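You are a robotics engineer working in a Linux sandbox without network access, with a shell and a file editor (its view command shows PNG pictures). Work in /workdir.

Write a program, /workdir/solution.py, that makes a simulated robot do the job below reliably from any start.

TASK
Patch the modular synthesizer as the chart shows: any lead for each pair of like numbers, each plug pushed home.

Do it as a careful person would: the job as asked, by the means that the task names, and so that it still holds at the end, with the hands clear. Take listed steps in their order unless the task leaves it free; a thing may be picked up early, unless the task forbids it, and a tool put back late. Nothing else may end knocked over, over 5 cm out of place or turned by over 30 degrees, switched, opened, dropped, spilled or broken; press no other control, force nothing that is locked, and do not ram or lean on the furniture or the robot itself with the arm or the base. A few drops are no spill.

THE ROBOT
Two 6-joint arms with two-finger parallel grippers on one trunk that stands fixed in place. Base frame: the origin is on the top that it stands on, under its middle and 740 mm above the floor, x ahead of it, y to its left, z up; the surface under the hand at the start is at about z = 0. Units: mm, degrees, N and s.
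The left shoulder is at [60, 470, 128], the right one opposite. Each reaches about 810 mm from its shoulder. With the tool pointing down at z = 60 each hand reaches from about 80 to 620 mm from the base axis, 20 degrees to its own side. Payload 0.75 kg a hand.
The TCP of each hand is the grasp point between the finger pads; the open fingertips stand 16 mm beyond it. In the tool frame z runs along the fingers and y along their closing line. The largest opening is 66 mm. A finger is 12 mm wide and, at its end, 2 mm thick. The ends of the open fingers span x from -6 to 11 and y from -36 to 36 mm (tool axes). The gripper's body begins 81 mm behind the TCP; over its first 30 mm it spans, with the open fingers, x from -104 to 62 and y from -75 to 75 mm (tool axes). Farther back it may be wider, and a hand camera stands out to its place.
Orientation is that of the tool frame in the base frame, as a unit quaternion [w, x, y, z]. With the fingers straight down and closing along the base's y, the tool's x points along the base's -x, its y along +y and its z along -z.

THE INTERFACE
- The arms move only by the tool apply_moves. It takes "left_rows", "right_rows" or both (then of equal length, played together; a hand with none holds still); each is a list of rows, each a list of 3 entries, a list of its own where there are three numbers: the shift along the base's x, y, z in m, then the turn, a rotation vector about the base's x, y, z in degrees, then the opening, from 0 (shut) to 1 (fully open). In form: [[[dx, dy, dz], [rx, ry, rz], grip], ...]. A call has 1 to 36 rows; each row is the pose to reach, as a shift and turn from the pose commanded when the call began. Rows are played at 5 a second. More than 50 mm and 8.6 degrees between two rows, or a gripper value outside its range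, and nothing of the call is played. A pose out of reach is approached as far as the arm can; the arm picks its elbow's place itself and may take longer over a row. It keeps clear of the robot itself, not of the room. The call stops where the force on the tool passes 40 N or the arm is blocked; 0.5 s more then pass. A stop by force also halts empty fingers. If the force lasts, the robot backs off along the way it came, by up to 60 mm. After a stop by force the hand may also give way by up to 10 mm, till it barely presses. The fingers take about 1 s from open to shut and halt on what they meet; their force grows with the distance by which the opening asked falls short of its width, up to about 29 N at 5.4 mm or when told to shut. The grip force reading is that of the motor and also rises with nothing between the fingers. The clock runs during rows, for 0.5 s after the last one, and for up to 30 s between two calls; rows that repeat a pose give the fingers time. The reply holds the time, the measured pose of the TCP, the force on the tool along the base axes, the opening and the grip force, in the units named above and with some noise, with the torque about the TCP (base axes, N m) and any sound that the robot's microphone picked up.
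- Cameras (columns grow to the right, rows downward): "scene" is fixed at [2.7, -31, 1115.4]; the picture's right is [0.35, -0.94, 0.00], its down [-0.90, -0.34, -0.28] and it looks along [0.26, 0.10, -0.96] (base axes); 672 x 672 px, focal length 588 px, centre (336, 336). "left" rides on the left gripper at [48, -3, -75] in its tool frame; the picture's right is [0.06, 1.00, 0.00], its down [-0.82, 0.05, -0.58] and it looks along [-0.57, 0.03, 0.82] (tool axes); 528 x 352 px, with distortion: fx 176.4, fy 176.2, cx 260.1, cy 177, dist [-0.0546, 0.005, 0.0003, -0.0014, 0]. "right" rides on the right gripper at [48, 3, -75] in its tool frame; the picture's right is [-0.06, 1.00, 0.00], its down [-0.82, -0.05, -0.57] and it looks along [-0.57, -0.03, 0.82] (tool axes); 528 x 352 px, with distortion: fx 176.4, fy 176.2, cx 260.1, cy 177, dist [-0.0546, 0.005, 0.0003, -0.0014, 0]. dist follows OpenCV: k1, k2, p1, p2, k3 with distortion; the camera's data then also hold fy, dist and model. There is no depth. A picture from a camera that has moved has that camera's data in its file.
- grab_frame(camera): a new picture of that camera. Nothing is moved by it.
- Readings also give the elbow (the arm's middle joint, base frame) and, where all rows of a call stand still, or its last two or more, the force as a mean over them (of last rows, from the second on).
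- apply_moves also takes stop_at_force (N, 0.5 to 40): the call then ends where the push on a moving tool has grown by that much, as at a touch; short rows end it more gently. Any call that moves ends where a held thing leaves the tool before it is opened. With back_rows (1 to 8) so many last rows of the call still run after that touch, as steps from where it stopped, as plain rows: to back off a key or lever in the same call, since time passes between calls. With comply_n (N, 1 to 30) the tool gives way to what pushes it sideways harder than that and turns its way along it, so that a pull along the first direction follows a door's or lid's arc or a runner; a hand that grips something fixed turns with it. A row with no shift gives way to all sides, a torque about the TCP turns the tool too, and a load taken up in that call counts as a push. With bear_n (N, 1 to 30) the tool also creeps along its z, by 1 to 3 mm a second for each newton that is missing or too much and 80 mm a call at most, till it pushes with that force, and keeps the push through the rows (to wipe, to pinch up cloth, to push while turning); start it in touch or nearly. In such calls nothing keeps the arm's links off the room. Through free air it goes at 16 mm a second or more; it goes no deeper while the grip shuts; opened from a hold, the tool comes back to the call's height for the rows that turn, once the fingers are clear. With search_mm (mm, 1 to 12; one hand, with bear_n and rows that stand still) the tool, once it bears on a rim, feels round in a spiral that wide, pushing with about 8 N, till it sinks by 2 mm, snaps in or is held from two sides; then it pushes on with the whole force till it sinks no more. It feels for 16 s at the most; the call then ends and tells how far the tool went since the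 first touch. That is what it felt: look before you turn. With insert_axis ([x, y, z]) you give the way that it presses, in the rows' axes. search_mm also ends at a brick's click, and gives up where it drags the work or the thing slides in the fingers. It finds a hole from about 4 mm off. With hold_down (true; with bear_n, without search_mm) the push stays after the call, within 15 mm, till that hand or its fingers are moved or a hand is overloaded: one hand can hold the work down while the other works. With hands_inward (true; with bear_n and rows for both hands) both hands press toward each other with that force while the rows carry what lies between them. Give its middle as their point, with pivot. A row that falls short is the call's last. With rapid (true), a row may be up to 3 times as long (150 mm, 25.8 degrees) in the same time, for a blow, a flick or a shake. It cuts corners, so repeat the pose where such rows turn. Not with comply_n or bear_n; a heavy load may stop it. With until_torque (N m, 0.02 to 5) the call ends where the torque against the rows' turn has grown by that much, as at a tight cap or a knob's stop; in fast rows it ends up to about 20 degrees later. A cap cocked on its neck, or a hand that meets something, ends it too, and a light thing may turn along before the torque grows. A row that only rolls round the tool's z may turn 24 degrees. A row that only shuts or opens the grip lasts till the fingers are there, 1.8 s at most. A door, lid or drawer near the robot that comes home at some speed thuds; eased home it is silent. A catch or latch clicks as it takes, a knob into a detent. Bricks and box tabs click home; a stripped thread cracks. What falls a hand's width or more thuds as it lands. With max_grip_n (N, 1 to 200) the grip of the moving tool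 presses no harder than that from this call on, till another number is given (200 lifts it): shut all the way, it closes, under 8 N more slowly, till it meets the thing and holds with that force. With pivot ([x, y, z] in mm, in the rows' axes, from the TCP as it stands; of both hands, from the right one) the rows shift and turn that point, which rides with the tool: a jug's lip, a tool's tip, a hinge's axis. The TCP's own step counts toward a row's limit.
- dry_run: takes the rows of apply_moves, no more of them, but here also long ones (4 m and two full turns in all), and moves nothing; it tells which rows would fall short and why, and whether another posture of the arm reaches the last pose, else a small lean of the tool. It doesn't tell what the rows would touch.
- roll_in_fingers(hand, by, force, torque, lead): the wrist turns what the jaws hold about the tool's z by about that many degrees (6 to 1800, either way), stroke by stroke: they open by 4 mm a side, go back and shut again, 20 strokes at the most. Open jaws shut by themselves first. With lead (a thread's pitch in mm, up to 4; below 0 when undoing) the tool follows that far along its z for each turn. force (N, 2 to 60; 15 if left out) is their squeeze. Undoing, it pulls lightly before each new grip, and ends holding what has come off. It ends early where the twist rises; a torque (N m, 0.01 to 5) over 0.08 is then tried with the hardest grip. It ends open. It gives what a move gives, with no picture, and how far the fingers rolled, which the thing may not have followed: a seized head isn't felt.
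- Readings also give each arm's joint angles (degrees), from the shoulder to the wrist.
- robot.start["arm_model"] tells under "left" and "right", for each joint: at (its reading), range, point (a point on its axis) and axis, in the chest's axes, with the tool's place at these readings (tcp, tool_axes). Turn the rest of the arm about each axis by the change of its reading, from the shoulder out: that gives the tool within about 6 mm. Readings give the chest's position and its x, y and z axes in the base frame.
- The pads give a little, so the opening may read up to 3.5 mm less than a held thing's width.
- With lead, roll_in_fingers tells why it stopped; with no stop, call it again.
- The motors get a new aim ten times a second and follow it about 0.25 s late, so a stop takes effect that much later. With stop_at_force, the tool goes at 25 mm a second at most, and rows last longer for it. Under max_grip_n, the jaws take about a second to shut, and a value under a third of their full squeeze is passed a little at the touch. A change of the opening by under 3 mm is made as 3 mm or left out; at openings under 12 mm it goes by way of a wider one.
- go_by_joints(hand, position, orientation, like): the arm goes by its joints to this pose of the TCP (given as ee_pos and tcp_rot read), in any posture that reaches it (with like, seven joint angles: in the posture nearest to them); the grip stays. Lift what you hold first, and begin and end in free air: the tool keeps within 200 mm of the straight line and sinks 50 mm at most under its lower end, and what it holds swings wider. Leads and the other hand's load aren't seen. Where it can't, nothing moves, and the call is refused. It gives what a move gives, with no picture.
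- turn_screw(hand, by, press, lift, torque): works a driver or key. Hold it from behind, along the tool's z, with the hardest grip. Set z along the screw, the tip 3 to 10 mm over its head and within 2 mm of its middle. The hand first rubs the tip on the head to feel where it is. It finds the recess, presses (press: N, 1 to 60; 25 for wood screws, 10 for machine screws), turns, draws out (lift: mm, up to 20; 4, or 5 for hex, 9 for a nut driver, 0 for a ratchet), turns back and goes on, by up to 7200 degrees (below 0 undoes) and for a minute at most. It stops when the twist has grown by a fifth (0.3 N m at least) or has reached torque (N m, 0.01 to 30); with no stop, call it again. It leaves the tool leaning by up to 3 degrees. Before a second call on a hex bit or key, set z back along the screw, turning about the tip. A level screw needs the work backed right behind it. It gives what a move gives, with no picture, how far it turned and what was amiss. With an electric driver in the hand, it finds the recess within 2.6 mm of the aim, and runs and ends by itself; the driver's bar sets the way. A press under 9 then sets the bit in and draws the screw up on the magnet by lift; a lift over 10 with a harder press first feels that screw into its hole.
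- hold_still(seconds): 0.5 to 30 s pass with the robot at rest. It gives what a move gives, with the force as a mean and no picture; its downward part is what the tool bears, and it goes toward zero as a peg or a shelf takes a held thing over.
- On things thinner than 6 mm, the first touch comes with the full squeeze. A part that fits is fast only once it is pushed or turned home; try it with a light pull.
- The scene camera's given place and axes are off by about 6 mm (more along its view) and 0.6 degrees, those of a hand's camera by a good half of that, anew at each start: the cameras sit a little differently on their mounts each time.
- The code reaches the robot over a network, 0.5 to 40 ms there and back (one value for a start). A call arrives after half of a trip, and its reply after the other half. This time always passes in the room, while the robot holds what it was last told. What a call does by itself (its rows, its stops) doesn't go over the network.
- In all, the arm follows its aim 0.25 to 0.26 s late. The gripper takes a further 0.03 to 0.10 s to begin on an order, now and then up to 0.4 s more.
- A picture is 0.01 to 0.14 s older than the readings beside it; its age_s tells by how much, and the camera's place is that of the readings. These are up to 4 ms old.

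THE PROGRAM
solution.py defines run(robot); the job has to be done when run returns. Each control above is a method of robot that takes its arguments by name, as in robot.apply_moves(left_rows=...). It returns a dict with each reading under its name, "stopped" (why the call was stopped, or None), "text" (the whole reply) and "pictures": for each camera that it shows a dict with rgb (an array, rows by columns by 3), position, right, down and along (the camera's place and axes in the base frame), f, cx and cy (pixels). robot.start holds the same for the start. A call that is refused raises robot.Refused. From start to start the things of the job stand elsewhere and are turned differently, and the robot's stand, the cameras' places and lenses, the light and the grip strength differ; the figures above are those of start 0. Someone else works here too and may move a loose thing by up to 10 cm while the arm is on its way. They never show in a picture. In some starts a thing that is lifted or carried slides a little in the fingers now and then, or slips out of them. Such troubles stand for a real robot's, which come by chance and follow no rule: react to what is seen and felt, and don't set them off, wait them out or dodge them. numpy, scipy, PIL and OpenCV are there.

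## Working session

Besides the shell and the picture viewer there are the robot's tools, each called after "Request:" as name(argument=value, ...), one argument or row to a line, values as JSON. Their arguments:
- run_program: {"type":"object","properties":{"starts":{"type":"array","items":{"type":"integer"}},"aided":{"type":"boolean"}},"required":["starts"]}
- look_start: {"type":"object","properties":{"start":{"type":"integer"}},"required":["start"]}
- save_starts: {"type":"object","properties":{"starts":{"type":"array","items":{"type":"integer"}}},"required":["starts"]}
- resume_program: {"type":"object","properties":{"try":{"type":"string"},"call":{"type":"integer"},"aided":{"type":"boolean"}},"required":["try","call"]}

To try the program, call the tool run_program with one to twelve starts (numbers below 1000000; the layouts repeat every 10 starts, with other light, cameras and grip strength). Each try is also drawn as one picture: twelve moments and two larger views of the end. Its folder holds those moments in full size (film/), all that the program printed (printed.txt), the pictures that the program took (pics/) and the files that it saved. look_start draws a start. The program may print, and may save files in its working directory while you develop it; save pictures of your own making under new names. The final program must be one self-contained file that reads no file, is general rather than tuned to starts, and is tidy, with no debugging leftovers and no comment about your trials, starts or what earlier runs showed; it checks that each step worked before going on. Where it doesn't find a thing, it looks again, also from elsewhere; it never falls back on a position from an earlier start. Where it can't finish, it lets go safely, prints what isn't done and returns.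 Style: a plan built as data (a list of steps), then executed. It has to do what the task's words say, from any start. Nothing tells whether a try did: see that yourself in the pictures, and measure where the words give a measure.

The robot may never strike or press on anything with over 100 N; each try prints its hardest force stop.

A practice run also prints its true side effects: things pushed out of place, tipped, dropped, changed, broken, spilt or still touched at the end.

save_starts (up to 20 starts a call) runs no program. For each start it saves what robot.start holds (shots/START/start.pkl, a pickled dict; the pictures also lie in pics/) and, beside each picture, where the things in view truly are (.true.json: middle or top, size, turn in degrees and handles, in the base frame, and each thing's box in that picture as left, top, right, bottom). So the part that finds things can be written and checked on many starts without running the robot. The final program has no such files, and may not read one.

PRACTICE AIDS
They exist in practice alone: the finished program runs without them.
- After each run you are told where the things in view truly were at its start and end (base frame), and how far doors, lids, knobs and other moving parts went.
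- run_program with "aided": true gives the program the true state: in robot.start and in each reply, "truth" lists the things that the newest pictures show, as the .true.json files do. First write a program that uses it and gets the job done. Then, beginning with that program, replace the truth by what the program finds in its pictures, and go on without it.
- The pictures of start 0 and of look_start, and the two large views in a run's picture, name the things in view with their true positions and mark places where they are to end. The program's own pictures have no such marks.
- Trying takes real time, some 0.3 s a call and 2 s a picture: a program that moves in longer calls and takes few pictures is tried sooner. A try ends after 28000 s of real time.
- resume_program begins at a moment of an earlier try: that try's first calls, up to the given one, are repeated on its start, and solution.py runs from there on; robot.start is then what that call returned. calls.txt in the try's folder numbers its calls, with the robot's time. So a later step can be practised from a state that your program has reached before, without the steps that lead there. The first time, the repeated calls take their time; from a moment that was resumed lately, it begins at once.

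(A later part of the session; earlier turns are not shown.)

```bash
cd /workdir && wc -l src/*.py && cat src/70_job.py
```

```text
   84 src/05_dev.py
  178 src/10_geometry.py
  329 src/20_arm.py
  142 src/30_panel.py
   73 src/40_chart.py
  230 src/50_plugs.py
   34 src/60_room.py
  693 src/70_job.py
 1763 total


# ---------------------------------------------------------------- the job

FINGER_CORNERS = np.array([[-3.3, 0, 16], [8.7, 0, 16]])    # in the tool's frame
CLOSING = np.array([0.0, 1.0, 0.0])  # the line along which the fingers close
PICK_ALONG = -3.0                    # where on a lying plug the fingers come down
HOLD = np.array([2.7, 0, 7.0])       # the point of the tool that takes a hanging plug ...
HOLD_ALONG = -5.0                    # ... and the place on the plug that it takes
HOLD_TILT = 53.0                     # the tool's tilt when it holds a plug upright
WELL_HELD = Plug(HOLD - HOLD_ALONG * spin(1, HOLD_TILT) @ UP, spin(1, HOLD_TILT) @ UP)
INWARD = 60.0                        # how far the hands head toward each other when they share a lead
SWING_TIME = 1.05                    # of a hanging lead
HANG = np.array([55.0, 0, -300.0])   # where one plug hangs, from the hand that holds the other

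# How a lead can be taken from the table: what to look for, how plainly it must show, how cluttered its sides may be,
# and stances (heading along or against it, and tilt).
Take = collections.namedtuple('Take', 'find least clutter stances')
BY_CLEAR_PLUG = Take(lying_plugs, 0.5, 0.08, [(-1, -38), (-1, -33), (-1, -43)])
BY_ANY_PLUG = BY_CLEAR_PLUG._replace(clutter=1)
BY_CORD = Take(lying_cords, 0.25, 1, [(way, tilt) for tilt in (0, 15, -15) for way in (1, -1)])

# Forces down a plug, each with the sideways force by which it is rocked meanwhile.
PUSHES = [(10, 0), (19, 0), (21, 4), (24, 6), (28, 8)]
SHOULDER_PUSHES = [(10, 0), (20, 0), (26, 5), (31, 8), (33, 10)]
PULLS = [(-8, 0), (-14, 3), (-20, 5), (-26, 6), (-32, 6)]
ROCKING = np.vstack([level(np.arange(0, 361, 36.0)), np.zeros((3, 3))])

# Stations for the left arm; the right arm has them mirrored.
PARK = (260, 300, 230, 0, 0)
HALF_WAY = (180, 85, 315, -48, 42)
LOOKING, SHOWING = (230, 58, 255, -45, 50), (230, 58, 215, -45, 50)
TABLE_VIEWS = [(160, 220, 160, -10, 0), (270, 300, 160, -10, 0), (360, 340, 160, -10, 10),
               (450, 380, 160, -10, 20), (520, 400, 150, -10, 25), (170, 90, 190, -45, 0)]
SEARCH_VIEWS = [(290, 60, 165, 0, -10), (300, 20, 175, 0, 0), (240, 20, 180, 0, -5), (280, 130, 190, 0, -10)]
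PANEL_VIEWS = [(70, 110, 70, 0, -25), (20, 60, 60, -30, 0), (0, 20, 90, -80, 5), (20, 40, 75, -50, 45),
               (20, 110, 75, -25, 45), (0, -40, 50, 0, 50), (0, 90, 100, -70, 30), (20, 120, 130, 0, 0),
               (20, 150, 90, 50, -30), (0, 150, 80, 90, -40), (0, 170, 140, 80, -20)]
CHART_VIEWS = [(350, 0, 255, 0, 65), (300, 40, 260, 0, 68), (380, -30, 250, -5, 65), (260, 0, 270, 0, 65)]


def mirrored(arm, view):
    x, y, z, heading, tilt = view
    return np.array([x, arm.sense * y, z, arm.sense * heading, tilt, 0.0])


def backed_off(station):
    return station + np.r_[20 * UP - 25 * level(station[3]), 0, 0, 0]


def holds_plug(arm):
    return 7 < arm.width < 11


def holds_anything(arm):
    return 1 < arm.width < 11


def slant(plug):
    """The angle between a plug, given in the tool's frame, and the fingers."""
    return np.degrees(np.arctan2(plug.axis[0], plug.axis[2]))


def outward(plug):
    """The way across a held plug and out of the fingers."""
    return np.cross(plug.axis, CLOSING)


def sits_well(plug):
    """Whether a plug, given in the tool's frame, is held firmly and so that it can be put in upright."""
    off = plug.at(HOLD_ALONG) - HOLD
    return 44 < slant(plug) < 60 and -10 < off @ outward(plug) < 8.5 and -7 < off @ plug.axis < 8


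class Job:
    """What is known of the desk, and the things that the robot can do there."""

    def __init__(self, robot):
        self.robot = robot
        self.arms = {side: Arm(robot, side) for side in SIDES}
        self.panel = self.chart = None
        self.sightings, self.pairs = [], []
        self.plugged = {}       # for each jack with a plug in it, whether that has snapped home
        self.held = {}          # for each arm, the plug that it holds upright, in the tool's frame
        self.tone = None        # of the lead in hand
        self.used_tones = []    # of the leads that are plugged in
        self.ways_up = {}       # for a hand that is down at the table, the stations that lead back
        self.views = [(arm, view) for view in TABLE_VIEWS for arm in self.arms.values()]

    def other(self, arm):
        return next(a for a in self.arms.values() if a is not arm)

    @property
    def table(self):
        return self.panel.p[2] - CASE_HEIGHT

    def off_things(self, points):
        return np.minimum(off_case(self.panel, points), off_chart(self.chart, points))

    def room_along(self, arm, stations):
        """The least room between the hand and the things on the desk, on its way through stations."""
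        q = arm.route(stations)
        if q is None:
            return -np.inf
        poses = arm.model.true_pose(q[1:])
        return self.off_things(poses.p[:, None] + HAND @ np.swapaxes(poses.axes, 1, 2)).min()

    # ------------------------------------------------------------ looking round

    def park(self, _=None):
        travel({arm: [mirrored(arm, PARK)] for arm in self.arms.values()})

    def sight_jacks(self, picture, found):
        """Add a sighting of the jacks, and fit the arms and the panel anew."""
        found = found and sharpen(picture, self.panel or level_fit(JACKS[found[0]], picture.on_level(found[1], 48)), *found)
        if not found:
            return False
        self.sightings.append((picture, *found))
        self.panel, misfits = adjust({side: arm.model for side, arm in self.arms.items()},
                                     self.panel or level_fit(JACKS[found[0]], picture.on_level(found[1], 48)), self.sightings)
        trace('calib', len(found[0]), misfits.max(), self.panel.p)    #DEV
        return True

    def get_bearings(self, side):
        """Find the synthesizer, and learn from views of its jacks where this hand truly is."""
        arm = self.arms[side]
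        for view in SEARCH_VIEWS:
            arm.go(mirrored(arm, view), rest=2)
            picture = arm.look()
            if self.sight_jacks(picture, find_jacks(picture, 48)):
                break
        else:
            raise Setback('the synthesizer is not to be seen')
        for view in PANEL_VIEWS:
            station = mirrored(arm, view)
            station[:3] = self.panel.out(station[:3])
            if arm.reaches(station):
                arm.go(station, rest=2)
                picture = arm.look()
                self.sight_jacks(picture, measure_jacks(picture, self.panel, 12))
        arm.go(mirrored(arm, PARK))

    def read_chart(self, _):
        for view, arm in itertools.product(CHART_VIEWS, self.arms.values()):
            arm.go(mirrored(arm, (290, 200, 240, 0, 15)), mirrored(arm, view), rest=2)
            picture = arm.look()
            arm.go(mirrored(arm, (290, 200, 240, 0, 15)), mirrored(arm, PARK))
            found = find_chart(picture, self.table)
            pairs = found and like_numbers(picture, *found)
            if pairs:
                self.chart = found[0]
                self.pairs = sorted(pairs, key=lambda p: (sum(k >= COLUMNS for k in p), abs(JACKS[p[0], 1] - JACKS[p[1], 1])))
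                snap(self, 'chart')    #DEV
                return
        raise Setback('the chart cannot be read')

    # ------------------------------------------------------------ fetching a lead

    def on_table(self, picture, take):
        """The plugs, or the pieces of cord, that a picture shows on the table; the handiest first."""
        def drawback(thing):
            if take is not BY_CORD:
                return thing.centre[0] / 300 - thing.merit + 3 * clutter(picture, thing)
            novelty = min([norm((thing.tone - tone) * [0.5, 1, 1]) for tone in self.used_tones] + [0.4])
            return -thing.merit * novelty * min(self.off_things(thing.centre), 100)

        plane = grid(np.arange(-60, 200, 2.0), np.arange(-200, 200, 2.0), self.table + RADIUS) + picture.frame.p * [1, 1, 0]
        things = [thing for thing in take.find(picture, plane, take.least) if on_open_table(thing.centre)
                  and self.off_things(np.linspace(thing.centre, picture.frame.p, 40)).min() > 2]
        return sorted(things, key=drawback)

    def way_down(self, arm, thing, take):
        """Stations from where the hand is, down to a thing on the table; None if there is no room or no reach."""
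        here = arm.station()
        for bank, (way, tilt) in itertools.product((0, -10, 10, -20, 20), take.stances):
            lowest = FINGER_CORNERS[np.argmin(FINGER_CORNERS @ attitude(0, tilt)[2])]
            place = np.r_[thing.at(PICK_ALONG)[:2], self.table + abs(bank) / 8]
            station = arm.station(pose_at(station_for(place, lowest, bearing(way * thing.axis), tilt, bank)))
            over = station - np.r_[30 * attitude(*station[3:])[:, 2], 0, 0, 0]
            if self.room_along(arm, [over, over, station]) < 5 or not arm.model.admits(pose_at(station)):
                continue
            turned = np.r_[here[:3], station[3], 0, 0]
            for detour in ([], [turned, np.r_[over[:2], 150, over[3:]]], [turned, np.r_[here[:2], 80, over[3:]]]):
                if self.room_along(arm, [here, *detour, over, station]) > 5 and arm.may(*detour, over, station):
                    return [*detour, over, station]
        return None

    def search(self, take):
        """Look over the table, view by view, till a lead has been taken. Returns the arm that holds it, or None."""
        for _ in range(len(self.views)):
            arm, view = self.views[0]
            arm.opening = FULL_OPENING
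            travel({arm: [mirrored(arm, PARK), mirrored(arm, view)], self.other(arm): [mirrored(self.other(arm), PARK)] * 2}, rest=2)
            things = self.on_table(arm.look(), take)[:8]
            trace('plugs', *[np.r_[p.centre[:2], p.merit] for p in things[:4]])    #DEV
            ways = ((thing, self.way_down(arm, thing, take)) for thing in things)
            for thing, way in itertools.islice(((thing, way) for thing, way in ways if way), 3):
                if self.pick(arm, thing, take, way):
                    return arm
            self.views.append(self.views.pop(0))
        return None

    def pick(self, arm, thing, take, way):
        """Look at a plug or a piece of cord from close by, and take it up. Tells whether that worked."""
        self.ways_up[arm] = way[-2::-1] + [arm.station()]
        arm.opening = FULL_OPENING
        arm.go(*way[:-1], rest=2)
        around = grid(np.arange(-36, 37, 2.0), np.arange(-36, 37, 2.0), self.table + RADIUS) + thing.centre * [1, 1, 0]
        picture = arm.look()
        found = min((seen for seen in take.find(picture, around, 0.6 * take.least) if clutter(picture, seen) <= take.clutter),
                    key=lambda seen: norm(seen.centre - thing.centre) - 30 * seen.merit, default=None)
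        trace('pick', found and found.merit, found and found.centre, thing.centre, way[-1][3:])    #DEV
        way = found and self.way_down(arm, found, take)
        if way:
            self.ways_up[arm][:0] = way[-2::-1]
            arm.opening = 19
            down = [way[-1] + np.r_[z * UP, 0, 0, 0] for z in (14, 10, 7, 5, 3.5)]
            arm.go(*way[:-1], down[0], rest=3)
            for _ in range(3):
                if norm((arm.station() - down[0])[:2]) > 1.5:
                    arm.go(down[0], rest=1)
            arm.go(*down[1:], rest=2)
            arm.feel_down(np.zeros(3), way[-1][2] - (7 if take is BY_CORD else 3), min(arm.force[2], 3) + 3)
            trace('down', arm, (arm.station()[:3] - way[-1][:3]) @ spin(2, way[-1][3]))    #DEV
            found.centre[2] += arm.pose.p[2] - way[-1][2]
            self.tone = found.tone
            if take is BY_CORD:
                arm.grip(0)
                trace('shut', arm.width)    #DEV
            else:
                self.take_hold(arm, found, widest=9.9)
        self.rise(arm)
        if holds_anything(arm):
            self.lift(arm, thing.centre)
        return holds_anything(arm)

    def lift(self, arm, place):
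        """Lift a lead that was taken at that place over the open table, where any other that lay across it drops off."""
        x, y = np.clip(place[0], 310, 450), np.clip(abs(place[1]) + 130, 330, 420)
        arm.go(mirrored(arm, (x, y, 220, -10, 10)), mirrored(arm, (x, y, 450, -10, 30)), rest=3)

    def lay_out(self, arm):
        """Lay the lead that hangs from this hand on the open table, with its far end toward the synthesizer."""
        starts = [(x, y) for y in range(215, 400, 15) for x in (300, 250, 350)]
        x, y = next((xy for xy in starts if self.off_things(mirrored(arm, (*xy, 0, 0, 0))[:3]) > 55), starts[-1])
        sweep = [(x, y, 410, -20, 15), (x + 20, y + 40, 240, -10, 0), (x + 90, 455, 50, -10, 0), (x + 90, 455, 36, -10, 0)]
        arm.go(mirrored(arm, sweep[0]), rest=5)
        arm.go(*[mirrored(arm, view) + np.r_[self.table * UP, 0, 0, 0] for view in sweep[1:]], pace=0.6)
        arm.grip(FULL_OPENING)
        self.held.pop(arm, None)
        self.rise(arm)
        self.views.sort(key=lambda own: (own[0] is not arm, abs(own[1][0] - x)))

    def rise(self, arm):
        """Lift a hand clear of the things on the desk: by the way that it came down, or else straight up."""
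        here, height = arm.station(), self.panel.p[2] + 130
        tops = [np.r_[here[:2], height, here[3:] * shrink] for shrink in ([1, 1, 1], [0.5, 0.7, 0], [0, 0.3, 0])]
        way = self.ways_up.get(arm) or [next(filter(arm.reaches, tops), tops[0])]
        way = [station for station in way if station[2] > here[2]]
        if way:
            arm.go(*way)
        self.ways_up.pop(arm, None)

    def take_hold(self, arm, plug, widest=np.inf):
        """Shut the fingers on a plug; they open again if they have missed it, or pinched a cord along with it."""
        opening = arm.opening
        arm.grip(0)
        trace('shut', arm.width)    #DEV
        if holds_plug(arm) and arm.width < widest:
            plug = plug.carried(arm.pose.inverse())
            self.held[arm] = Plug(plug.centre * [1, 0, 1], plug.axis * [1, 0, 1], plug.tone)
        else:
            arm.grip(opening)

    def take_lead(self, _):
        """Take a free lead by a plug. If no plug lies so that it can be taken, a lead is laid out anew."""
        for _ in range(4):
            if self.held or self.search(BY_CLEAR_PLUG) or self.search(BY_ANY_PLUG):
                return
            arm = self.search(BY_CORD)
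            if arm is None:
                break
            self.lay_out(arm)
            scene(self)    #DEV
        raise Setback('no free lead is to be had')

    # ------------------------------------------------------------ a plug for each hand
< truncated lines 298-404 >
...          other: [mirrored(other, HALF_WAY), self.aloft(other)]})
        arm.grip(FULL_OPENING)
        del self.held[arm]
        arm.go(self.beside(arm, self.hanging_place(arm), -70, 0, 40, 65), pace=0.5)

    def check_holds(self, _):
        """Let each hand look at the other's plug, and again from elsewhere if one sits badly. That is taken anew."""
        for _ in range(4):
            for shift in ([0, 0, 0], [25, 0, 0]):
                seen = self.look_at_holds(shift)
                badly = [arm for arm, plug in seen.items() if not sits_well(plug)]
                if not badly:
                    self.held = seen
                    snap(self, 'both')    #DEV
                    return
            trace('ANEW', badly[0].side)    #DEV
            self.let_hang(badly[0])
            self.take_other_end(None)
        raise Setback('a plug sits badly in the fingers')

    def look_at_holds(self, shift):
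        """For each arm, its plug as both hands see it."""
        pictures, seen = {}, {}
        for arm in self.arms.values():
            other = self.other(arm)
            travel({arm: [mirrored(arm, LOOKING)], other: [mirrored(other, SHOWING) + np.r_[shift, 0, 0, 0]]}, rest=2)
            picture = arm.look()
            self.check_hold(arm, picture)
            pictures[other] = picture.placed(other.pose.inverse() @ picture.frame)
        for arm, was in self.held.items():
            note('face', (pictures[arm].n, pictures[arm].frame.p, pictures[arm].frame.axes, was.centre, was.axis, self.tone))    #DEV
            plug = match_held(pictures[arm], was, (5, 13), CLOSING, 22)
            seen[arm] = Plug(plug.at((was.centre - plug.centre) @ plug.axis), plug.axis)
            trace('aside', arm.side, plug.merit, (plug.at(HOLD_ALONG) - HOLD) @ np.c_[outward(plug), plug.axis], slant(plug), (plug.at(TIP) - was.at(TIP)) @ outward(was))    #DEV
        return seen

    def check_hold(self, arm, picture):
        """Measure anew, with the hand's own camera, how far along the plug the fingers hold it."""
        if not holds_plug(arm):
            raise Setback('a plug has slipped out')
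        was = Plug(self.held[arm].centre * [1, 0, 1], self.held[arm].axis * [1, 0, 1])
        picture = picture.placed(arm.model.camera())
        plug = match_held(picture, was, (14, 1.5), outward(was), 0)
        self.held[arm] = fit_plug([picture], plug, [outward(was), was.axis], (100, 25, 100))
        trace('hold', plug.merit, (plug.at(HOLD_ALONG) - HOLD) @ np.c_[outward(plug), plug.axis], (plug.centre - was.centre) @ was.axis, slant(plug), arm.width, truly(plug.carried(arm.pose)))    #DEV
        note('hold', (picture.n, was.centre, was.axis, plug.centre, plug.axis, self.tone))    #DEV

    # ------------------------------------------------------------ plugging in

    def ends(self, number):
        """The arm and the jack for each end of a pair, in the order of plugging in: back row and outer side first."""
        ends = zip(self.arms.values(), sorted(self.pairs[number], key=lambda k: -JACKS[k, 1]))
        return sorted(ends, key=lambda end: (end[1] >= COLUMNS, -end[0].sense * JACKS[end[1], 1]))

    def ends_home(self, number):
        """How many ends of a pair, in their order, have snapped home."""
        return len(list(itertools.takewhile(self.plugged.get, [jack for _, jack in self.ends(number)])))

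    def check_panel(self, _):
        """Look down on the jacks. If they are not where they were, find them anew."""
        travel({arm: [np.r_[self.panel.out([-30, 100 * arm.sense, 150]), -15 * arm.sense, 15, 0]]
                for arm in self.arms.values()}, rest=2)
        for arm in self.arms.values():
            picture = arm.look()
            indices, pixels = measure_jacks(picture, self.panel, 6)
            trace('free', indices, (picture.on_level(pixels, self.panel.p[2]) - self.panel.out(JACKS[indices])).mean(0) if len(indices) else '')    #DEV
            if 2 * len(indices) > len(JACKS) - len(self.plugged):
                return
            found = find_jacks(picture, self.panel.p[2])
            if found:
                self.panel = level_fit(JACKS[found[0]], picture.on_level(found[1], self.panel.p[2]))
                trace('MOVED', self.panel.p)    #DEV
                return

    def over_jack(self, arm, place, heading):
        """The station that holds this hand's plug upright with its tip at a place."""
        plug = self.held.get(arm, WELL_HELD)
        return station_for(place, plug.at(TIP), heading, slant(plug), -np.degrees(np.clip(plug.axis[1], -0.04, 0.04)))

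    def heading_for(self, arm, place, skew=5):
        """A heading that much askew to the rows, or as near to that as the arm reaches with ease."""
        for tried in sorted(range(-19, 46, 4), key=lambda angle: abs(angle - skew)):
            heading = bearing(self.panel.axes[:, 0]) - tried * arm.sense
            if arm.model.is_easy(pose_at([self.over_jack(arm, place + z * UP, heading) for z in (110, -25)])):
                return heading
        raise Setback('a jack is out of reach')

    def come_over(self, end, other_end):
        """Bring one hand over its jack, and the other to wait beside it."""
        (a, j), (b, k) = end, other_end
        place = self.panel.out(JACKS[j])
        wait = self.panel.out([JACKS[k, 0] + 30, JACKS[j, 1] + b.sense * max(175, abs(JACKS[j, 1] - JACKS[k, 1])), 0])
        heading, aside = self.heading_for(a, place), self.heading_for(b, wait, 21)
        trace('patch', j, k, bearing(self.panel.axes[:, 0]), heading, aside)    #DEV
        travel({a: [self.over_jack(a, place + z * UP, heading) for z in (110, 50)],
                b: [self.over_jack(b, wait + z * UP, aside) for z in (110, 70)]})

    def feel_for_jack(self, arm, place, heading):
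        """Dip the plug at the likeliest spot, again and again, till its tip sinks in. Tells whether it did."""
        frame, tip = Frame(place, spin(2, heading)), self.held[arm].at(TIP)
        spots = grid(np.arange(-8, 8.1, 0.5), np.arange(-4, 4.1, 0.5))
        chance = (1 + norm(spots / [3.5, 1.4, 1]) ** 2) ** -2.0
        for _ in range(10):
            aim = spots.reshape(-1, 3)[ndi.gaussian_filter(chance, 2).argmax()]
            arm.take_aim(tip, frame.out(aim), 3, 0.5)
            arm.lower(tip, max(frame.into(arm.pose.out(tip))[2] - 2.5, 1.8))
            arm.feel_down(tip, place[2] - 4.5, 6)
            landed = frame.into(arm.pose.out(tip))
            trace('peck', aim[:2], landed, arm.force)    #DEV
            note('peck', (len(_T['pics']), place, heading, landed, arm.force))    #DEV
            if landed[2] < -3:
                return True
            chance *= 1 - 0.9 * np.exp(-(norm((spots - landed)[..., :2]) / 1.4) ** 4)
            arm.lower(tip, -8)
        return False

    def bear(self, arm, heading, pushes, far_enough):
        """Push a plug down, or pull it up, with rising force and without canting it. Tells whether it snapped."""
        plug, sideways = self.held[arm], np.zeros(3)
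        start = arm.pose.out(plug.at(TIP))
        for force, rocking in pushes:
            upright = pose_at(self.over_jack(arm, np.r_[start[:2], arm.pose.out(plug.at(TIP))[2]], heading))
            arm.press(upright, plug.at(BODY), sideways - force * UP + (rocking * ROCKING if rocking else np.zeros((4, 3))))
            sideways += 0.5 * arm.force * [1, 1, 0]
            moved, snapped = arm.pose.out(plug.at(TIP)) - start, 'snap' in arm.reply.get('heard', '')
            trace('push', force, moved @ spin(2, heading), arm.station()[5], arm.force, arm.reply.get('heard'), truly(self.held[arm].carried(arm.pose), arm))    #DEV
            if snapped or abs(moved[2]) > far_enough or norm(moved[:2]) > 7:
                break
        arm.press(arm.pose, HOLD, np.zeros((2, 3)))
        return snapped

    def take_standing(self, arm, jack, place, heading, height):
        """Shut the fingers, that high over the panel, on a plug that stands in its jack. Tells whether one does."""
        grasp = station_for(place + height * UP, HOLD, heading, HOLD_TILT)
        arm.opening = 22
        arm.go(backed_off(grasp))
        arm.settle(grasp, 1.5)
        arm.grip(0)
        self.held[arm] = Plug(place + BODY * UP, -UP).carried(arm.pose.inverse())
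        if not holds_anything(arm):
            del self.plugged[jack]
        return jack in self.plugged

    def let_go(self, arm):
        arm.grip(22)
        del self.held[arm]
        arm.go(backed_off(arm.station()), rest=1)

    def plug_in(self, arm, jack):
        """Find the jack with the plug's tip and push the plug home; by its shoulder, if it slides in the fingers."""
        heading = self.heading_for(arm, self.panel.out(JACKS[jack]))
        for _ in range(2):
            place = self.panel.out(JACKS[jack])
            arm.go(self.over_jack(arm, place + (12 if jack < COLUMNS else 9) * UP, heading), rest=2)
            picture = arm.look()
            self.check_hold(arm, picture)
            note('hover', (picture.n, jack, self.held[arm].centre, self.held[arm].axis))    #DEV
            indices, pixels = measure_jacks(picture, self.panel, 5, [jack])
            if len(indices):
                trace('jack', picture.on_level(pixels[0], place[2]) - place)    #DEV
                place = picture.on_level(pixels[0], place[2])
            if self.feel_for_jack(arm, place, heading):
                break
        else:
            raise Setback('a plug does not find its jack')
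        self.plugged[jack] = self.bear(arm, heading, PUSHES, 13)
        self.let_go(arm)
        trace('seated', jack, self.plugged[jack])    #DEV
        if not self.plugged[jack]:
            if self.take_standing(arm, jack, place, heading, 45):
                self.plugged[jack] = self.bear(arm, heading, SHOULDER_PUSHES, 20)
            self.let_go(arm)
        if not self.plugged.get(jack):
            raise Setback('a plug has not snapped home')
        self.rise(arm)
        arm.opening = FULL_OPENING
        arm.go(mirrored(arm, (250, 170, 230, 0, 15)), mirrored(arm, PARK))

    def pull_out(self, arm, jack):
        place = self.panel.out(JACKS[jack])
        heading = self.heading_for(arm, place)
        if self.take_standing(arm, jack, place, heading, BODY - HOLD_ALONG + 2):
            self.bear(arm, heading, PULLS, 14)
        if holds_plug(arm) and arm.pose.out(self.held[arm].at(TIP))[2] > place[2] - 2:
            del self.plugged[jack]
        else:
            self.let_go(arm)
        self.rise(arm)

    def free_lead(self, number):
        """Take out again a lead that an earlier attempt has left half plugged in."""
        ends = self.ends(number)
        for end, other_end in (ends[::-1], ends):
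            if end[1] in self.plugged:
                self.come_over(end, other_end)
                self.pull_out(*end)

    def plug_first(self, number):
        self.come_over(*self.ends(number))
        self.plug_in(*self.ends(number)[0])
        snap(self, 'half')    #DEV

    def plug_second(self, number):
        _, (arm, jack) = self.ends(number)
        if arm not in self.held:
            raise Setback('the free end of a lead is not in hand')
        place = self.panel.out(JACKS[jack])
        arm.go(self.over_jack(arm, place + 60 * UP, self.heading_for(arm, place)))
        self.plug_in(arm, jack)
        self.used_tones.append(self.tone)
        scene(self)    #DEV
        snap(self, 'done')    #DEV

    # ------------------------------------------------------------ after a setback

    def recover(self):
        """Find out what the hands still hold, and lift them clear."""
        for arm in self.arms.values():
            arm.grip(arm.opening)
            if not holds_plug(arm):
                self.held.pop(arm, None)
        for arm in self.arms.values():
            dangling = holds_anything(arm) and not self.held and len(self.plugged) % 2 == 0
            if arm not in self.held and not dangling:
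                arm.grip(max(arm.width, 22))
            self.rise(arm)
            if dangling:
                self.put_away(arm)

    def put_away(self, arm):
        self.other(arm).go(mirrored(self.other(arm), PARK))
        self.lay_out(arm)

    def give_up(self, _):
        """Put down what the hands hold: a free lead on the table, the loose end of another on the panel."""
        self.recover()
        for arm in list(self.held):
            if len(self.plugged) % 2:
                place = self.panel.out([CASE_FRONT + 15, 80 * arm.sense, 0])
                arm.go(*[self.over_jack(arm, place + z * UP, self.heading_for(arm, place)) for z in (100, 8)])
                self.let_go(arm)
                self.rise(arm)
            elif len(self.held) == 2:
                self.let_hang(arm)
            else:
                self.put_away(arm)


# ---------------------------------------------------------------- the plan

# A step is needed till so many ends of its pair are home. After a setback, work goes on from the step called restart.
Step = collections.namedtuple('Step', 'action subject ends restart')
SURVEY = [(Job.park, None), (Job.get_bearings, 'left'), (Job.get_bearings, 'right'), (Job.read_chart, None)]
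PATCHING = [(Job.free_lead, 2), (Job.take_lead, 1), (Job.take_other_end, 1), (Job.check_holds, 1),
            (Job.check_panel, 1), (Job.plug_first, 1), (Job.plug_second, 2)]
ENDING = [Step(Job.give_up, None, None, 0), Step(Job.park, None, None, 1)]
TRIES = 8


def make_plan():
    plan = [Step(action, subject, None, n) for n, (action, subject) in enumerate(SURVEY)]
    for number in range(COLUMNS):
        plan += [Step(action, number, ends, len(plan)) for action, ends in PATCHING]
    return plan


def execute(job, plan):
    """Carry out the steps, till all are done or one has failed too often."""
    n, setbacks, shaken = 0, collections.Counter(), False
    n = _T.pop('first', 0)    #DEV
    while n < len(plan):
        step = plan[n]
        try:
            if shaken:
                shaken = False
                job.recover()
                snap(job, 'recovered')    #DEV
            if step.ends is None or job.ends_home(step.subject) < step.ends:
                step.action(job, step.subject)
            n += 1
        except (Setback, job.robot.Refused) as trouble:
            trace('SETBACK', step.action.__name__, step.subject, trouble)    #DEV
            scene(job)    #DEV
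            n, shaken = step.restart, True
            setbacks[n] += 1
            if setbacks[n] == TRIES:
                print(f'Giving up: {trouble}.')
                return


def run(robot):
    job = Job(robot)
    job = _T.get('job', job)    #DEV
    execute(job, make_plan())
    execute(job, ENDING)
    if not job.pairs:
        print('Not done: no lead is plugged in.')
    for number, pair in enumerate(job.pairs):
        if job.ends_home(number) < 2:
            print('Not done: the lead between', ' and '.join(f'jack {k % COLUMNS + 1} of row {k // COLUMNS + 1}' for k in pair))
```

```bash
cd /workdir && cat src/50_plugs.py
```

```text
# ---------------------------------------------------------------- seeing plugs

# A plug is measured from the middle of its body: along it toward the tip, and across it.
BODY, RADIUS, TIP, RELIEF = 13.0, 5.0, 27.0, -23.0
CORD_RADIUS = 2.0
ON_PLUG = [[(s, t) for s in (-10, 0, 10)] for t in (0, -3.2, 3.2)] + [[(-17, 0), (-22, 0), (-28, 0)]]
OFF_PLUG = ([[(s, t) for s in (-9, 0, 9)] for t in (-8, 8)]
            + [[(-20, -6.2), (-20, 6.2), (-30, -5.5), (-30, 5.5)], [(18, -4), (18, 4), (20, 0), (25, 0), (31, 0)]])
PATTERN = np.concatenate(ON_PLUG + OFF_PLUG)
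PARTS = np.cumsum([len(part) for part in ON_PLUG + OFF_PLUG])
# The parts of its outline, as points with the way across the edge: body, pin, sleeve and both ends of the body.
OUTLINE = [[(s, side * t, *way) for s, t in part] for side in (-1, 1) for part, way in (
    ([(s, RADIUS) for s in (-11, -7, 0, 5, 7, 9, 11)], (0, 1)), ([(s, 1.8) for s in (16, 19, 22, 24)], (0, 1)),
    ([(s, 5 + s / 10) for s in (-15.5, -18, -21)], (0, 1)), ([(BODY, 3), (BODY, 3.8)], (1, 0)),
    ([(1 - BODY, 1), (1 - BODY, 3.5)], (1, 0)))]
TONE_WEIGHTS = np.float32([[1, 1, 1], [0.06, 1, 1]])    # tones are compared with their lightness, and nearly without


class Plug:
    """Where a plug is, which way it points, its colour, and how plainly it was seen."""

    def __init__(self, centre, axis, tone=None, merit=0.0):
        self.centre, self.axis, self.tone, self.merit = np.array(centre, float), unit(axis), tone, merit

    def at(self, along):
        return self.centre + self.axis * along

    def carried(self, frame):
        return Plug(frame.out(self.centre), frame.axes @ self.axis, self.tone, self.merit)


def in_sight(picture, points):
    """Whether points are in the picture and not behind the fingers."""
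    eye = picture.tool.into(picture.frame.p)
    sight = picture.tool.into(points) - eye
    crossing = eye + sight * (7 - eye[0]) / np.minimum(sight[..., :1], -1e-3)
    return picture.shows(points, 4) & ((crossing[..., 2] > 23) | (np.abs(crossing[..., 1]) < picture.width / 2 - 1))


def likeness(picture, centres, axes):
    """How much the picture looks like a plug at each of those places, and the tone that it would have."""
    across = unit(np.cross(axes, centres - picture.frame.p))
    points = centres[:, None] + axes[..., None, :] * PATTERN[:, :1] + across[:, None] * PATTERN[:, 1:]
    seen = picture.sample(points, picture.tones)
    tone = seen[:, :PARTS[2]].mean(1)
    apart = np.sqrt(np.moveaxis((seen - tone[:, None]) ** 2 @ TONE_WEIGHTS.T, 2, 0))
    contrast = np.median(apart[..., PARTS[3]:], axis=2, keepdims=True)
    same = np.exp(-((apart + 0.02) / (0.7 * contrast + 1e-3)) ** 3)
    middle, one, other, tail, left, right, neck, ahead = (part.mean(2) for part in np.split(same, PARTS[:-1], axis=2))
    merit = middle * one * other * (0.3 + 0.7 * tail) * (1 - 0.7 * left) * (1 - 0.7 * right) * (1 - neck) * (1 - ahead)
    return merit.max(0) * picture.shows(points).all(1), tone


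def cord_likeness(picture, centres, axes):
    """How much the picture looks like a piece of cord with bare table on both sides, and the tone that it would have."""
    across = unit(np.cross(axes, centres - picture.frame.p))
    pattern = grid([0, -10, -6, 6, 10], [-9, -3, 3, 9]).reshape(-1, 3)
    points = centres[:, None] + axes[..., None, :] * pattern[:, 1:2] + across[:, None] * pattern[:, :1]
    cord, table = np.split(picture.sample(points, picture.tones), [4], axis=1)
    standing_out, unrest = (norm((part - table.mean(1, keepdims=True)) * [0.15, 1, 1]) for part in (cord, table))
    merit = np.tanh((standing_out.min(1) - 1.5 * unrest.max(1)).clip(0) / 0.25)
    return merit * picture.shows(points).all(1), cord.mean(1)


def spot(picture, plane, axes, least, judge=likeness):
    """Plugs or pieces of cord with their middles on a plane (a grid of points 2 mm apart), along one of the axes."""
    image = picture.sample(plane, cv2.blur(picture.rgb, (3, 3)))
    odd = (norm(tone_of(image) - tone_of(cv2.medianBlur(image, 21))) > 0.09) & in_sight(picture, plane)
    odd &= np.cumsum(odd).reshape(odd.shape) < 30000
    if not odd.any():
        return []
    merits = np.zeros(odd.shape + (len(axes),), np.float32)
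    merits[odd] = np.array([judge(picture, plane[odd], axis)[0] for axis in axes]).T
    best = merits.max(2)
    tops = (best == ndi.maximum_filter(best, 7)) & (best > least)
    if not tops.any():
        return []
    centres, axes = plane[tops], axes[merits[tops].argmax(1)]
    merit, tone = judge(picture, centres, axes)
    return sorted(map(Plug, centres, axes, tone, merit), key=lambda plug: -plug.merit)


def rim(picture, centre, axis):
    """Points of a plug's outline as that camera sees it, and the way outward at each."""
    sight = centre - picture.frame.p
    across = unit(np.cross(axis, sight))
    points, outward = [], []
    for sign in (-1, 1):
        for along, radius in [(s, RADIUS) for s in (-10, -6, -2, 2, 6, 10)] + [(-18, 3.1), (-21, 2.8)]:
            points.append(centre + axis * along + across * sign * radius)
            outward.append(across * sign)
        for end, t in ((1, 2.6), (1, 3.6), (-1, 4.2)):
            view = unit(sight + axis * end * BODY) @ axis
            bulge = np.sqrt((RADIUS ** 2 - t ** 2) * view ** 2 / (1 - view ** 2))
            points.append(centre + axis * end * (BODY + bulge) + across * sign * t)
            outward.append(axis * end)
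    return np.array(points), np.array(outward)


def fit_plug(pictures, plug, fixed=(0, 0, 0), straightness=(1.0, 1.0, 1.0)):
    """The plug, moved till its outline fits the pictures, but not along the fixed direction; weights tie its axis."""
    steps = np.arange(-3, 3.01, 0.2)
    x = np.zeros(6)
    for reach in (2.5, 1.5, 1.0):
        edges = []
        for picture in pictures:
            centre, axis = plug.centre + x[:3], unit(plug.axis + x[3:])
            points, outward = rim(picture, centre, axis)
            seen = picture.sample(points[:, None] + outward[:, None] * steps[:, None], picture.tones, cv2.INTER_CUBIC)
            apart = norm(seen - likeness(picture, centre[None], axis)[1])
            slope = ndi.gaussian_filter1d(apart, 1.5, axis=1, order=1).clip(0) ** 3 * np.exp(-(steps / reach) ** 4)
            shift = (slope @ steps) / (slope.sum(1) + 1e-12)
            strength = np.cbrt(slope.sum(1))
            edges.append((unit(points + outward * shift[:, None] - picture.frame.p),
                          np.minimum(strength / (np.median(strength) + 1e-9), 1)))

        def residuals(y):
            parts = [0.02 * y[:3], 10 * np.atleast_2d(fixed) @ y[:3], y[3:] * straightness]
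            for picture, (rays, weights) in zip(pictures, edges):
                points, outward = rim(picture, plug.centre + y[:3], unit(plug.axis + y[3:]))
                parts.append(((unit(points - picture.frame.p) - rays) * outward).sum(1) * picture.lens[0, 0] * weights)
            return np.concatenate(parts)

        x = least_squares(residuals, x, loss='soft_l1', f_scale=0.3, x_scale=[1] * 3 + [0.05] * 3, ftol=1e-3).x
    centre, axis = plug.centre + x[:3], unit(plug.axis + x[3:])
    merits, tones = zip(*[likeness(picture, centre[None], axis) for picture in pictures])
    return Plug(centre, axis, tones[-1][0], float(np.mean(merits)))


def lying_plugs(picture, plane, least):
    """The plugs that lie level on a plane."""
    spotted = spot(picture, plane, level(np.arange(0, 360, 12.0)), 0.6 * least)[:14]
    plugs = [fit_plug([picture], plug, UP, (1, 1, 100)) for plug in spotted]
    return [p for p in plugs if p.merit > least and in_sight(picture, np.array([p.at(TIP), p.at(RELIEF)])).all()]


def lying_cords(picture, plane, least):
    """The pieces of cord that lie free on a plane."""
    return spot(picture, plane - (RADIUS - CORD_RADIUS) * UP, level(np.arange(0, 180, 10.0)), least, cord_likeness)


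def hanging_plugs(picture, near, tone, reach, scales):
    """What looks like a plug of about that tone, hanging within reach of a place, at some multiples of its distance."""
    def alike(plug):
        plug.merit *= np.exp(-(norm((plug.tone - tone)[1:]) / (0.4 + 0.5 * norm(tone[1:]))) ** 2 - 2 * (1 + plug.axis[2]))
        return plug

    eye = picture.frame.p
    ahead = unit((near - eye) * [1, 1, 0])
    across = np.cross(UP, ahead)
    axes = unit(np.tan(np.radians(np.arange(-56, 57, 7)))[:, None] * across - UP)
    upright = grid(*[np.arange(-reach, reach + 1, 2.0)] * 2) @ np.array([UP, across, ahead])
    spotted = [alike(plug) for scale in scales for plug in spot(picture, eye + scale * (near - eye) + upright, axes, 0.05)]
    spotted.sort(key=lambda plug: -plug.merit)
    return [alike(fit_plug([picture], plug, straightness=(8, 8, 8))) for plug in spotted[:3 * len(scales)]]


def triangulate(eyes, plugs):
    """A hanging plug from views that tell neither its distance nor its lean along the line of sight.

    Its merit is lowered as far as the views disagree, with each other and with the size that it has in each.
    """
    sights = np.array([plug.centre for plug in plugs]) - eyes
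    rays = unit(sights)
    across = np.eye(3) - rays[:, None] * rays[..., None]
    centre = np.linalg.lstsq(across.sum(0), np.einsum('nij,nj->i', across, eyes), rcond=None)[0]
    normals = unit(np.cross(rays, [plug.axis for plug in plugs]))
    lean = np.linalg.solve(normals[:, :2].T @ normals[:, :2] + 0.005 * np.eye(2), normals[:, :2].T @ normals[:, 2])
    misfits = np.r_[norm(np.cross(rays, centre - eyes)) / 3, np.log(norm(sights) / norm(centre - eyes)) / 0.2]
    merit = np.sqrt(np.prod([plug.merit for plug in plugs])) * np.exp(-misfits @ misfits)
    return Plug(centre, np.r_[lean, -1], plugs[-1].tone, merit)


def locate_hanging(series, near, tone):
    """The plug that hangs about there, or None, and how far it swings; from two places, each with pictures of one swing."""
    def worth(pair):
        plug = triangulate(eyes, pair)
        return plug.merit * np.exp(-norm((plug.centre - near) / [75, 75, 45]) ** 2)

    eyes = np.array([pictures[0].frame.p for pictures in series])
    candidates = [hanging_plugs(pictures[0], near, tone, 60, 1.13 ** np.arange(-3, 3)) for pictures in series]
    pair = max(itertools.product(*candidates), key=worth, default=None)
    trace('hanging', *([worth(pair), pair[0].merit, pair[1].merit] if pair else []))    #DEV
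    if pair is None or worth(pair) < 0.08:
        return None, np.inf
    means, swing = [], 0
    for eye, first, pictures in zip(eyes, pair, series):
        seen = [first] + [max(hanging_plugs(picture, first.centre, first.tone, 10, [1]), key=lambda plug: plug.merit, default=None)
                          for picture in pictures[1:]]
        if not all(plug and plug.merit > 0.35 * first.merit for plug in seen):
            return None, np.inf
        places = eye + unit([plug.centre - eye for plug in seen]) * norm(first.centre - eye)
        means.append(Plug(places.mean(0), np.mean([plug.axis for plug in seen], axis=0), first.tone, first.merit))
        swing = max(swing, norm(places - places.mean(0)).max())
    return triangulate(eyes, means), swing


def match_held(picture, plug, reach, pivot, lean):
    """A held plug, where the picture's edges best follow its outline; all in the holder's frame.

    It is sought within reach along and across itself, and turned by up to lean degrees about the pivot.
    """
    along, out, angle = (v.reshape(-1, 1) for v in np.meshgrid(*[np.arange(-r, r + 0.1, step) for r, step
                                                                 in zip((*reach, lean), (0.5, 0.5, 2))]))
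    axes = turn(angle * pivot) @ plug.axis
    centres = plug.centre + along * axes + out * np.cross(plug.axis, pivot)
    across = unit(np.cross(axes, centres - picture.frame.p))
    points, outward = np.split(np.concatenate(OUTLINE), 2, axis=1)

    def contrast(way):
        one, other = (picture.sample(centres[:, None] + axes[:, None] * p[:, :1] + across[:, None] * p[:, 1:], picture.tones)
                      for p in (points - way, points + way))
        return norm(one - other)

    steep, even = contrast(outward), contrast(outward[:, ::-1])
    edges = steep ** 2 / (steep ** 2 + 12 * even ** 2 + 0.05 ** 2)
    parts = np.split(edges, np.cumsum([len(part) for part in OUTLINE[:-1]]), axis=1)
    merits = np.mean([np.sqrt(part.mean(1)) for part in parts], axis=0) - ((along / 50) ** 2 + (out / 50) ** 2 + (angle / 90) ** 2)[:, 0]
    weights = np.exp((merits - merits.max()) / 0.01)
    return Plug(weights @ centres / weights.sum(), weights @ axes, plug.tone, merits.max())


def clutter(picture, plug):
    """How much of the room that the fingers need on both sides of a lying plug is taken up by other things."""
    frame = Frame(plug.centre, spin(2, bearing(plug.axis)))
    ground = np.median(picture.sample(frame.out(grid(np.arange(-30, 31, 3.0), np.arange(-30, 31, 3.0))), picture.tones), axis=(0, 1))
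    room = picture.sample(frame.out(grid(np.arange(-10, 12.0), np.r_[-13:-7.0, 8:14.0])), picture.tones)
    return float((norm((room - ground)[..., 1:]) > 0.17).mean())
```

```bash
cd /workdir && sed -n 290,412p src/70_job.py
```

```text
        """Where this hand takes a hanging plug."""
        return np.array([165.0, -50.0 * arm.sense, self.panel.p[2] + 105])

    def aloft(self, arm):
        """The station from which the far plug of the lead in this hand hangs at the other hand's hanging place."""
        heading = -INWARD * arm.sense
        return station_for(self.hanging_place(self.other(arm)) - spin(2, heading) @ HANG, HOLD, heading, 35)

    def beside(self, arm, place, ahead, aside, above, tilt=HOLD_TILT):
        """A station near a hanging plug."""
        heading = -INWARD * arm.sense
        return station_for(place + spin(2, heading) @ [ahead, aside * arm.sense, above], HOLD, heading, tilt)

    def calm(self, arm, place):
        """Put the shut fingers in the way of the lead that swings about there, and draw them back gently."""
        def poke(*depths):
            return [self.beside(arm, place, depth, 0, 45, 66) for depth in depths]

        arm.opening = 0
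        arm.go(*poke(-60, 30), rest=8)
        arm.go(*poke(*np.arange(27, -25, -3.0), -45))
        arm.opening = FULL_OPENING

    def watch(self, arm, station, near, reach):
        """A view of the plug that hangs about there, as the mean over one swing, or None; and how far it swings."""
        arm.go(station, rest=3)
        pictures = []
        for pause in (0, SWING_TIME / 3, SWING_TIME / 3):
            time.sleep(pause)
            pictures.append(arm.look())
        eye = pictures[0].frame.p
        seen = [plug for plug in (hanging_plug(picture, near, self.tone, reach) for picture in pictures) if plug]
        note('hang', ([p.n for p in pictures], near, self.tone))    #DEV
        if len(seen) < 2:
            return None, np.inf
        places = eye + unit([plug.centre - eye for plug in seen]) * norm(near - eye)
        mean = Plug(places.mean(0), np.mean([plug.axis for plug in seen], axis=0), seen[0].tone)
        return (eye, mean), norm(places - mean.centre).max()

    def find_hanging(self, arm):
        """Bring the hanging plug to rest at this hand's hanging place, and measure from two sides where it is."""
        holder, place = self.other(arm), self.hanging_place(arm)
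        for back, allowed in ((46, 3), (56, 3), (70, 4), (46, 6), (56, 6)):
            if not holds_plug(holder):
                raise Setback('the lead has slipped out')
            self.calm(arm, place)
            front, swing = self.watch(arm, self.beside(arm, place, -back, 0, 70), place, back)
            side, other_swing = self.watch(arm, self.beside(arm, place, -back, 70, 80), front[1].centre if front else place, back)
            holder.read(arm.reply)
            if not (front and side):
                continue
            plug, doubt = triangulate([front, side])
            trace('hangs', plug.centre - place, np.degrees(plug.axis @ spin(2, -INWARD * arm.sense))[:2], swing, other_swing, doubt, truly(plug))    #DEV
            better = holder.station() + np.r_[place - plug.centre, 0, 0, 0]
            if doubt > 3 or norm((better - self.aloft(holder))[:3]) > 90:
                continue
            if norm(plug.centre - place) > 28:
                holder.go(better, pace=0.4)
            elif max(swing, other_swing) < allowed:
                return plug
        raise Setback('no plug is seen hanging still')

    def ways_to_hanging(self, arm, plug):
        """Ways to take a hanging plug. The hand is banked, so that its bracket passes beside the cord."""
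        for (share, askew), inward, bank in itertools.product(((1, 0.45), (0.5, 0.7)), (INWARD, 45, 30, 75), (20, -20)):
            heading = -inward * arm.sense
            x, y, z = plug.axis @ spin(2, heading) @ spin(0, bank)
            tilt = np.clip(HOLD_TILT + share * np.degrees(np.arctan2(x, -z)), 20, 88)
            grasp = station_for(plug.at(HOLD_ALONG), HOLD, heading, tilt, bank)
            if abs(y) < askew and arm.model.is_easy(pose_at(grasp)):
                yield [self.beside(arm, plug.centre, -55, 0, 20), grasp - np.r_[35 * level(heading), 0, 0, 0], grasp]

    def take_hanging(self, arm):
        """Take the hanging plug so that it can be put in upright."""
        plug = self.find_hanging(arm)
        for way in self.ways_to_hanging(arm, plug):
            if arm.reaches(*way, mirrored(arm, HALF_WAY)):
                arm.go(*way[:-1])
                arm.settle(way[-1], 2.0)
                self.take_hold(arm, plug)
                break
        if arm not in self.held:
            raise Setback('the fingers have missed the hanging plug')
        snap(self, 'one')    #DEV
        travel({arm: [mirrored(arm, HALF_WAY)] for arm in self.held})

    def take_other_end(self, _):
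        """Let the lead hang from one hand, and take its far plug with the other."""
        if len(self.held) == 2:
            return
        first, = self.held
        second = self.other(first)
        ready = self.beside(second, self.hanging_place(second), -110, 0, 60)
        if norm(first.pose.p - self.aloft(first)[:3]) > 100:
            travel({first: [mirrored(first, (290, 250, 440, -40, 28)), mirrored(first, (210, 160, 460, -55, 30)), self.aloft(first)],
                    second: [mirrored(second, PARK), mirrored(second, (230, 170, 230, -30, 15)), ready]})
        else:
            travel({first: [first.station(), self.aloft(first)], second: [second.station() - np.r_[40 * level(ready[3]), 0, 0, 0], ready]})
        self.take_hanging(second)

    def let_hang(self, arm):
        """Let go of this hand's plug, so that it hangs from the other hand."""
        other = self.other(arm)
        travel({arm: [mirrored(arm, HALF_WAY), self.beside(arm, self.hanging_place(arm), 0, 0, 30, 65)],
                other: [mirrored(other, HALF_WAY), self.aloft(other)]})
        arm.grip(FULL_OPENING)
        del self.held[arm]
        arm.go(self.beside(arm, self.hanging_place(arm), -70, 0, 40, 65), pace=0.5)

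    def check_holds(self, _):
        """Let each hand look at the other's plug, and again from elsewhere if one sits badly. That is taken anew."""
        for _ in range(4):
            for shift in ([0, 0, 0], [25, 0, 0]):
                seen = self.look_at_holds(shift)
                badly = [arm for arm, plug in seen.items() if not sits_well(plug)]
                if not badly:
                    self.held = seen
                    snap(self, 'both')    #DEV
                    return
            trace('ANEW', badly[0].side)    #DEV
            self.let_hang(badly[0])
            self.take_other_end(None)
        raise Setback('a plug sits badly in the fingers')
```

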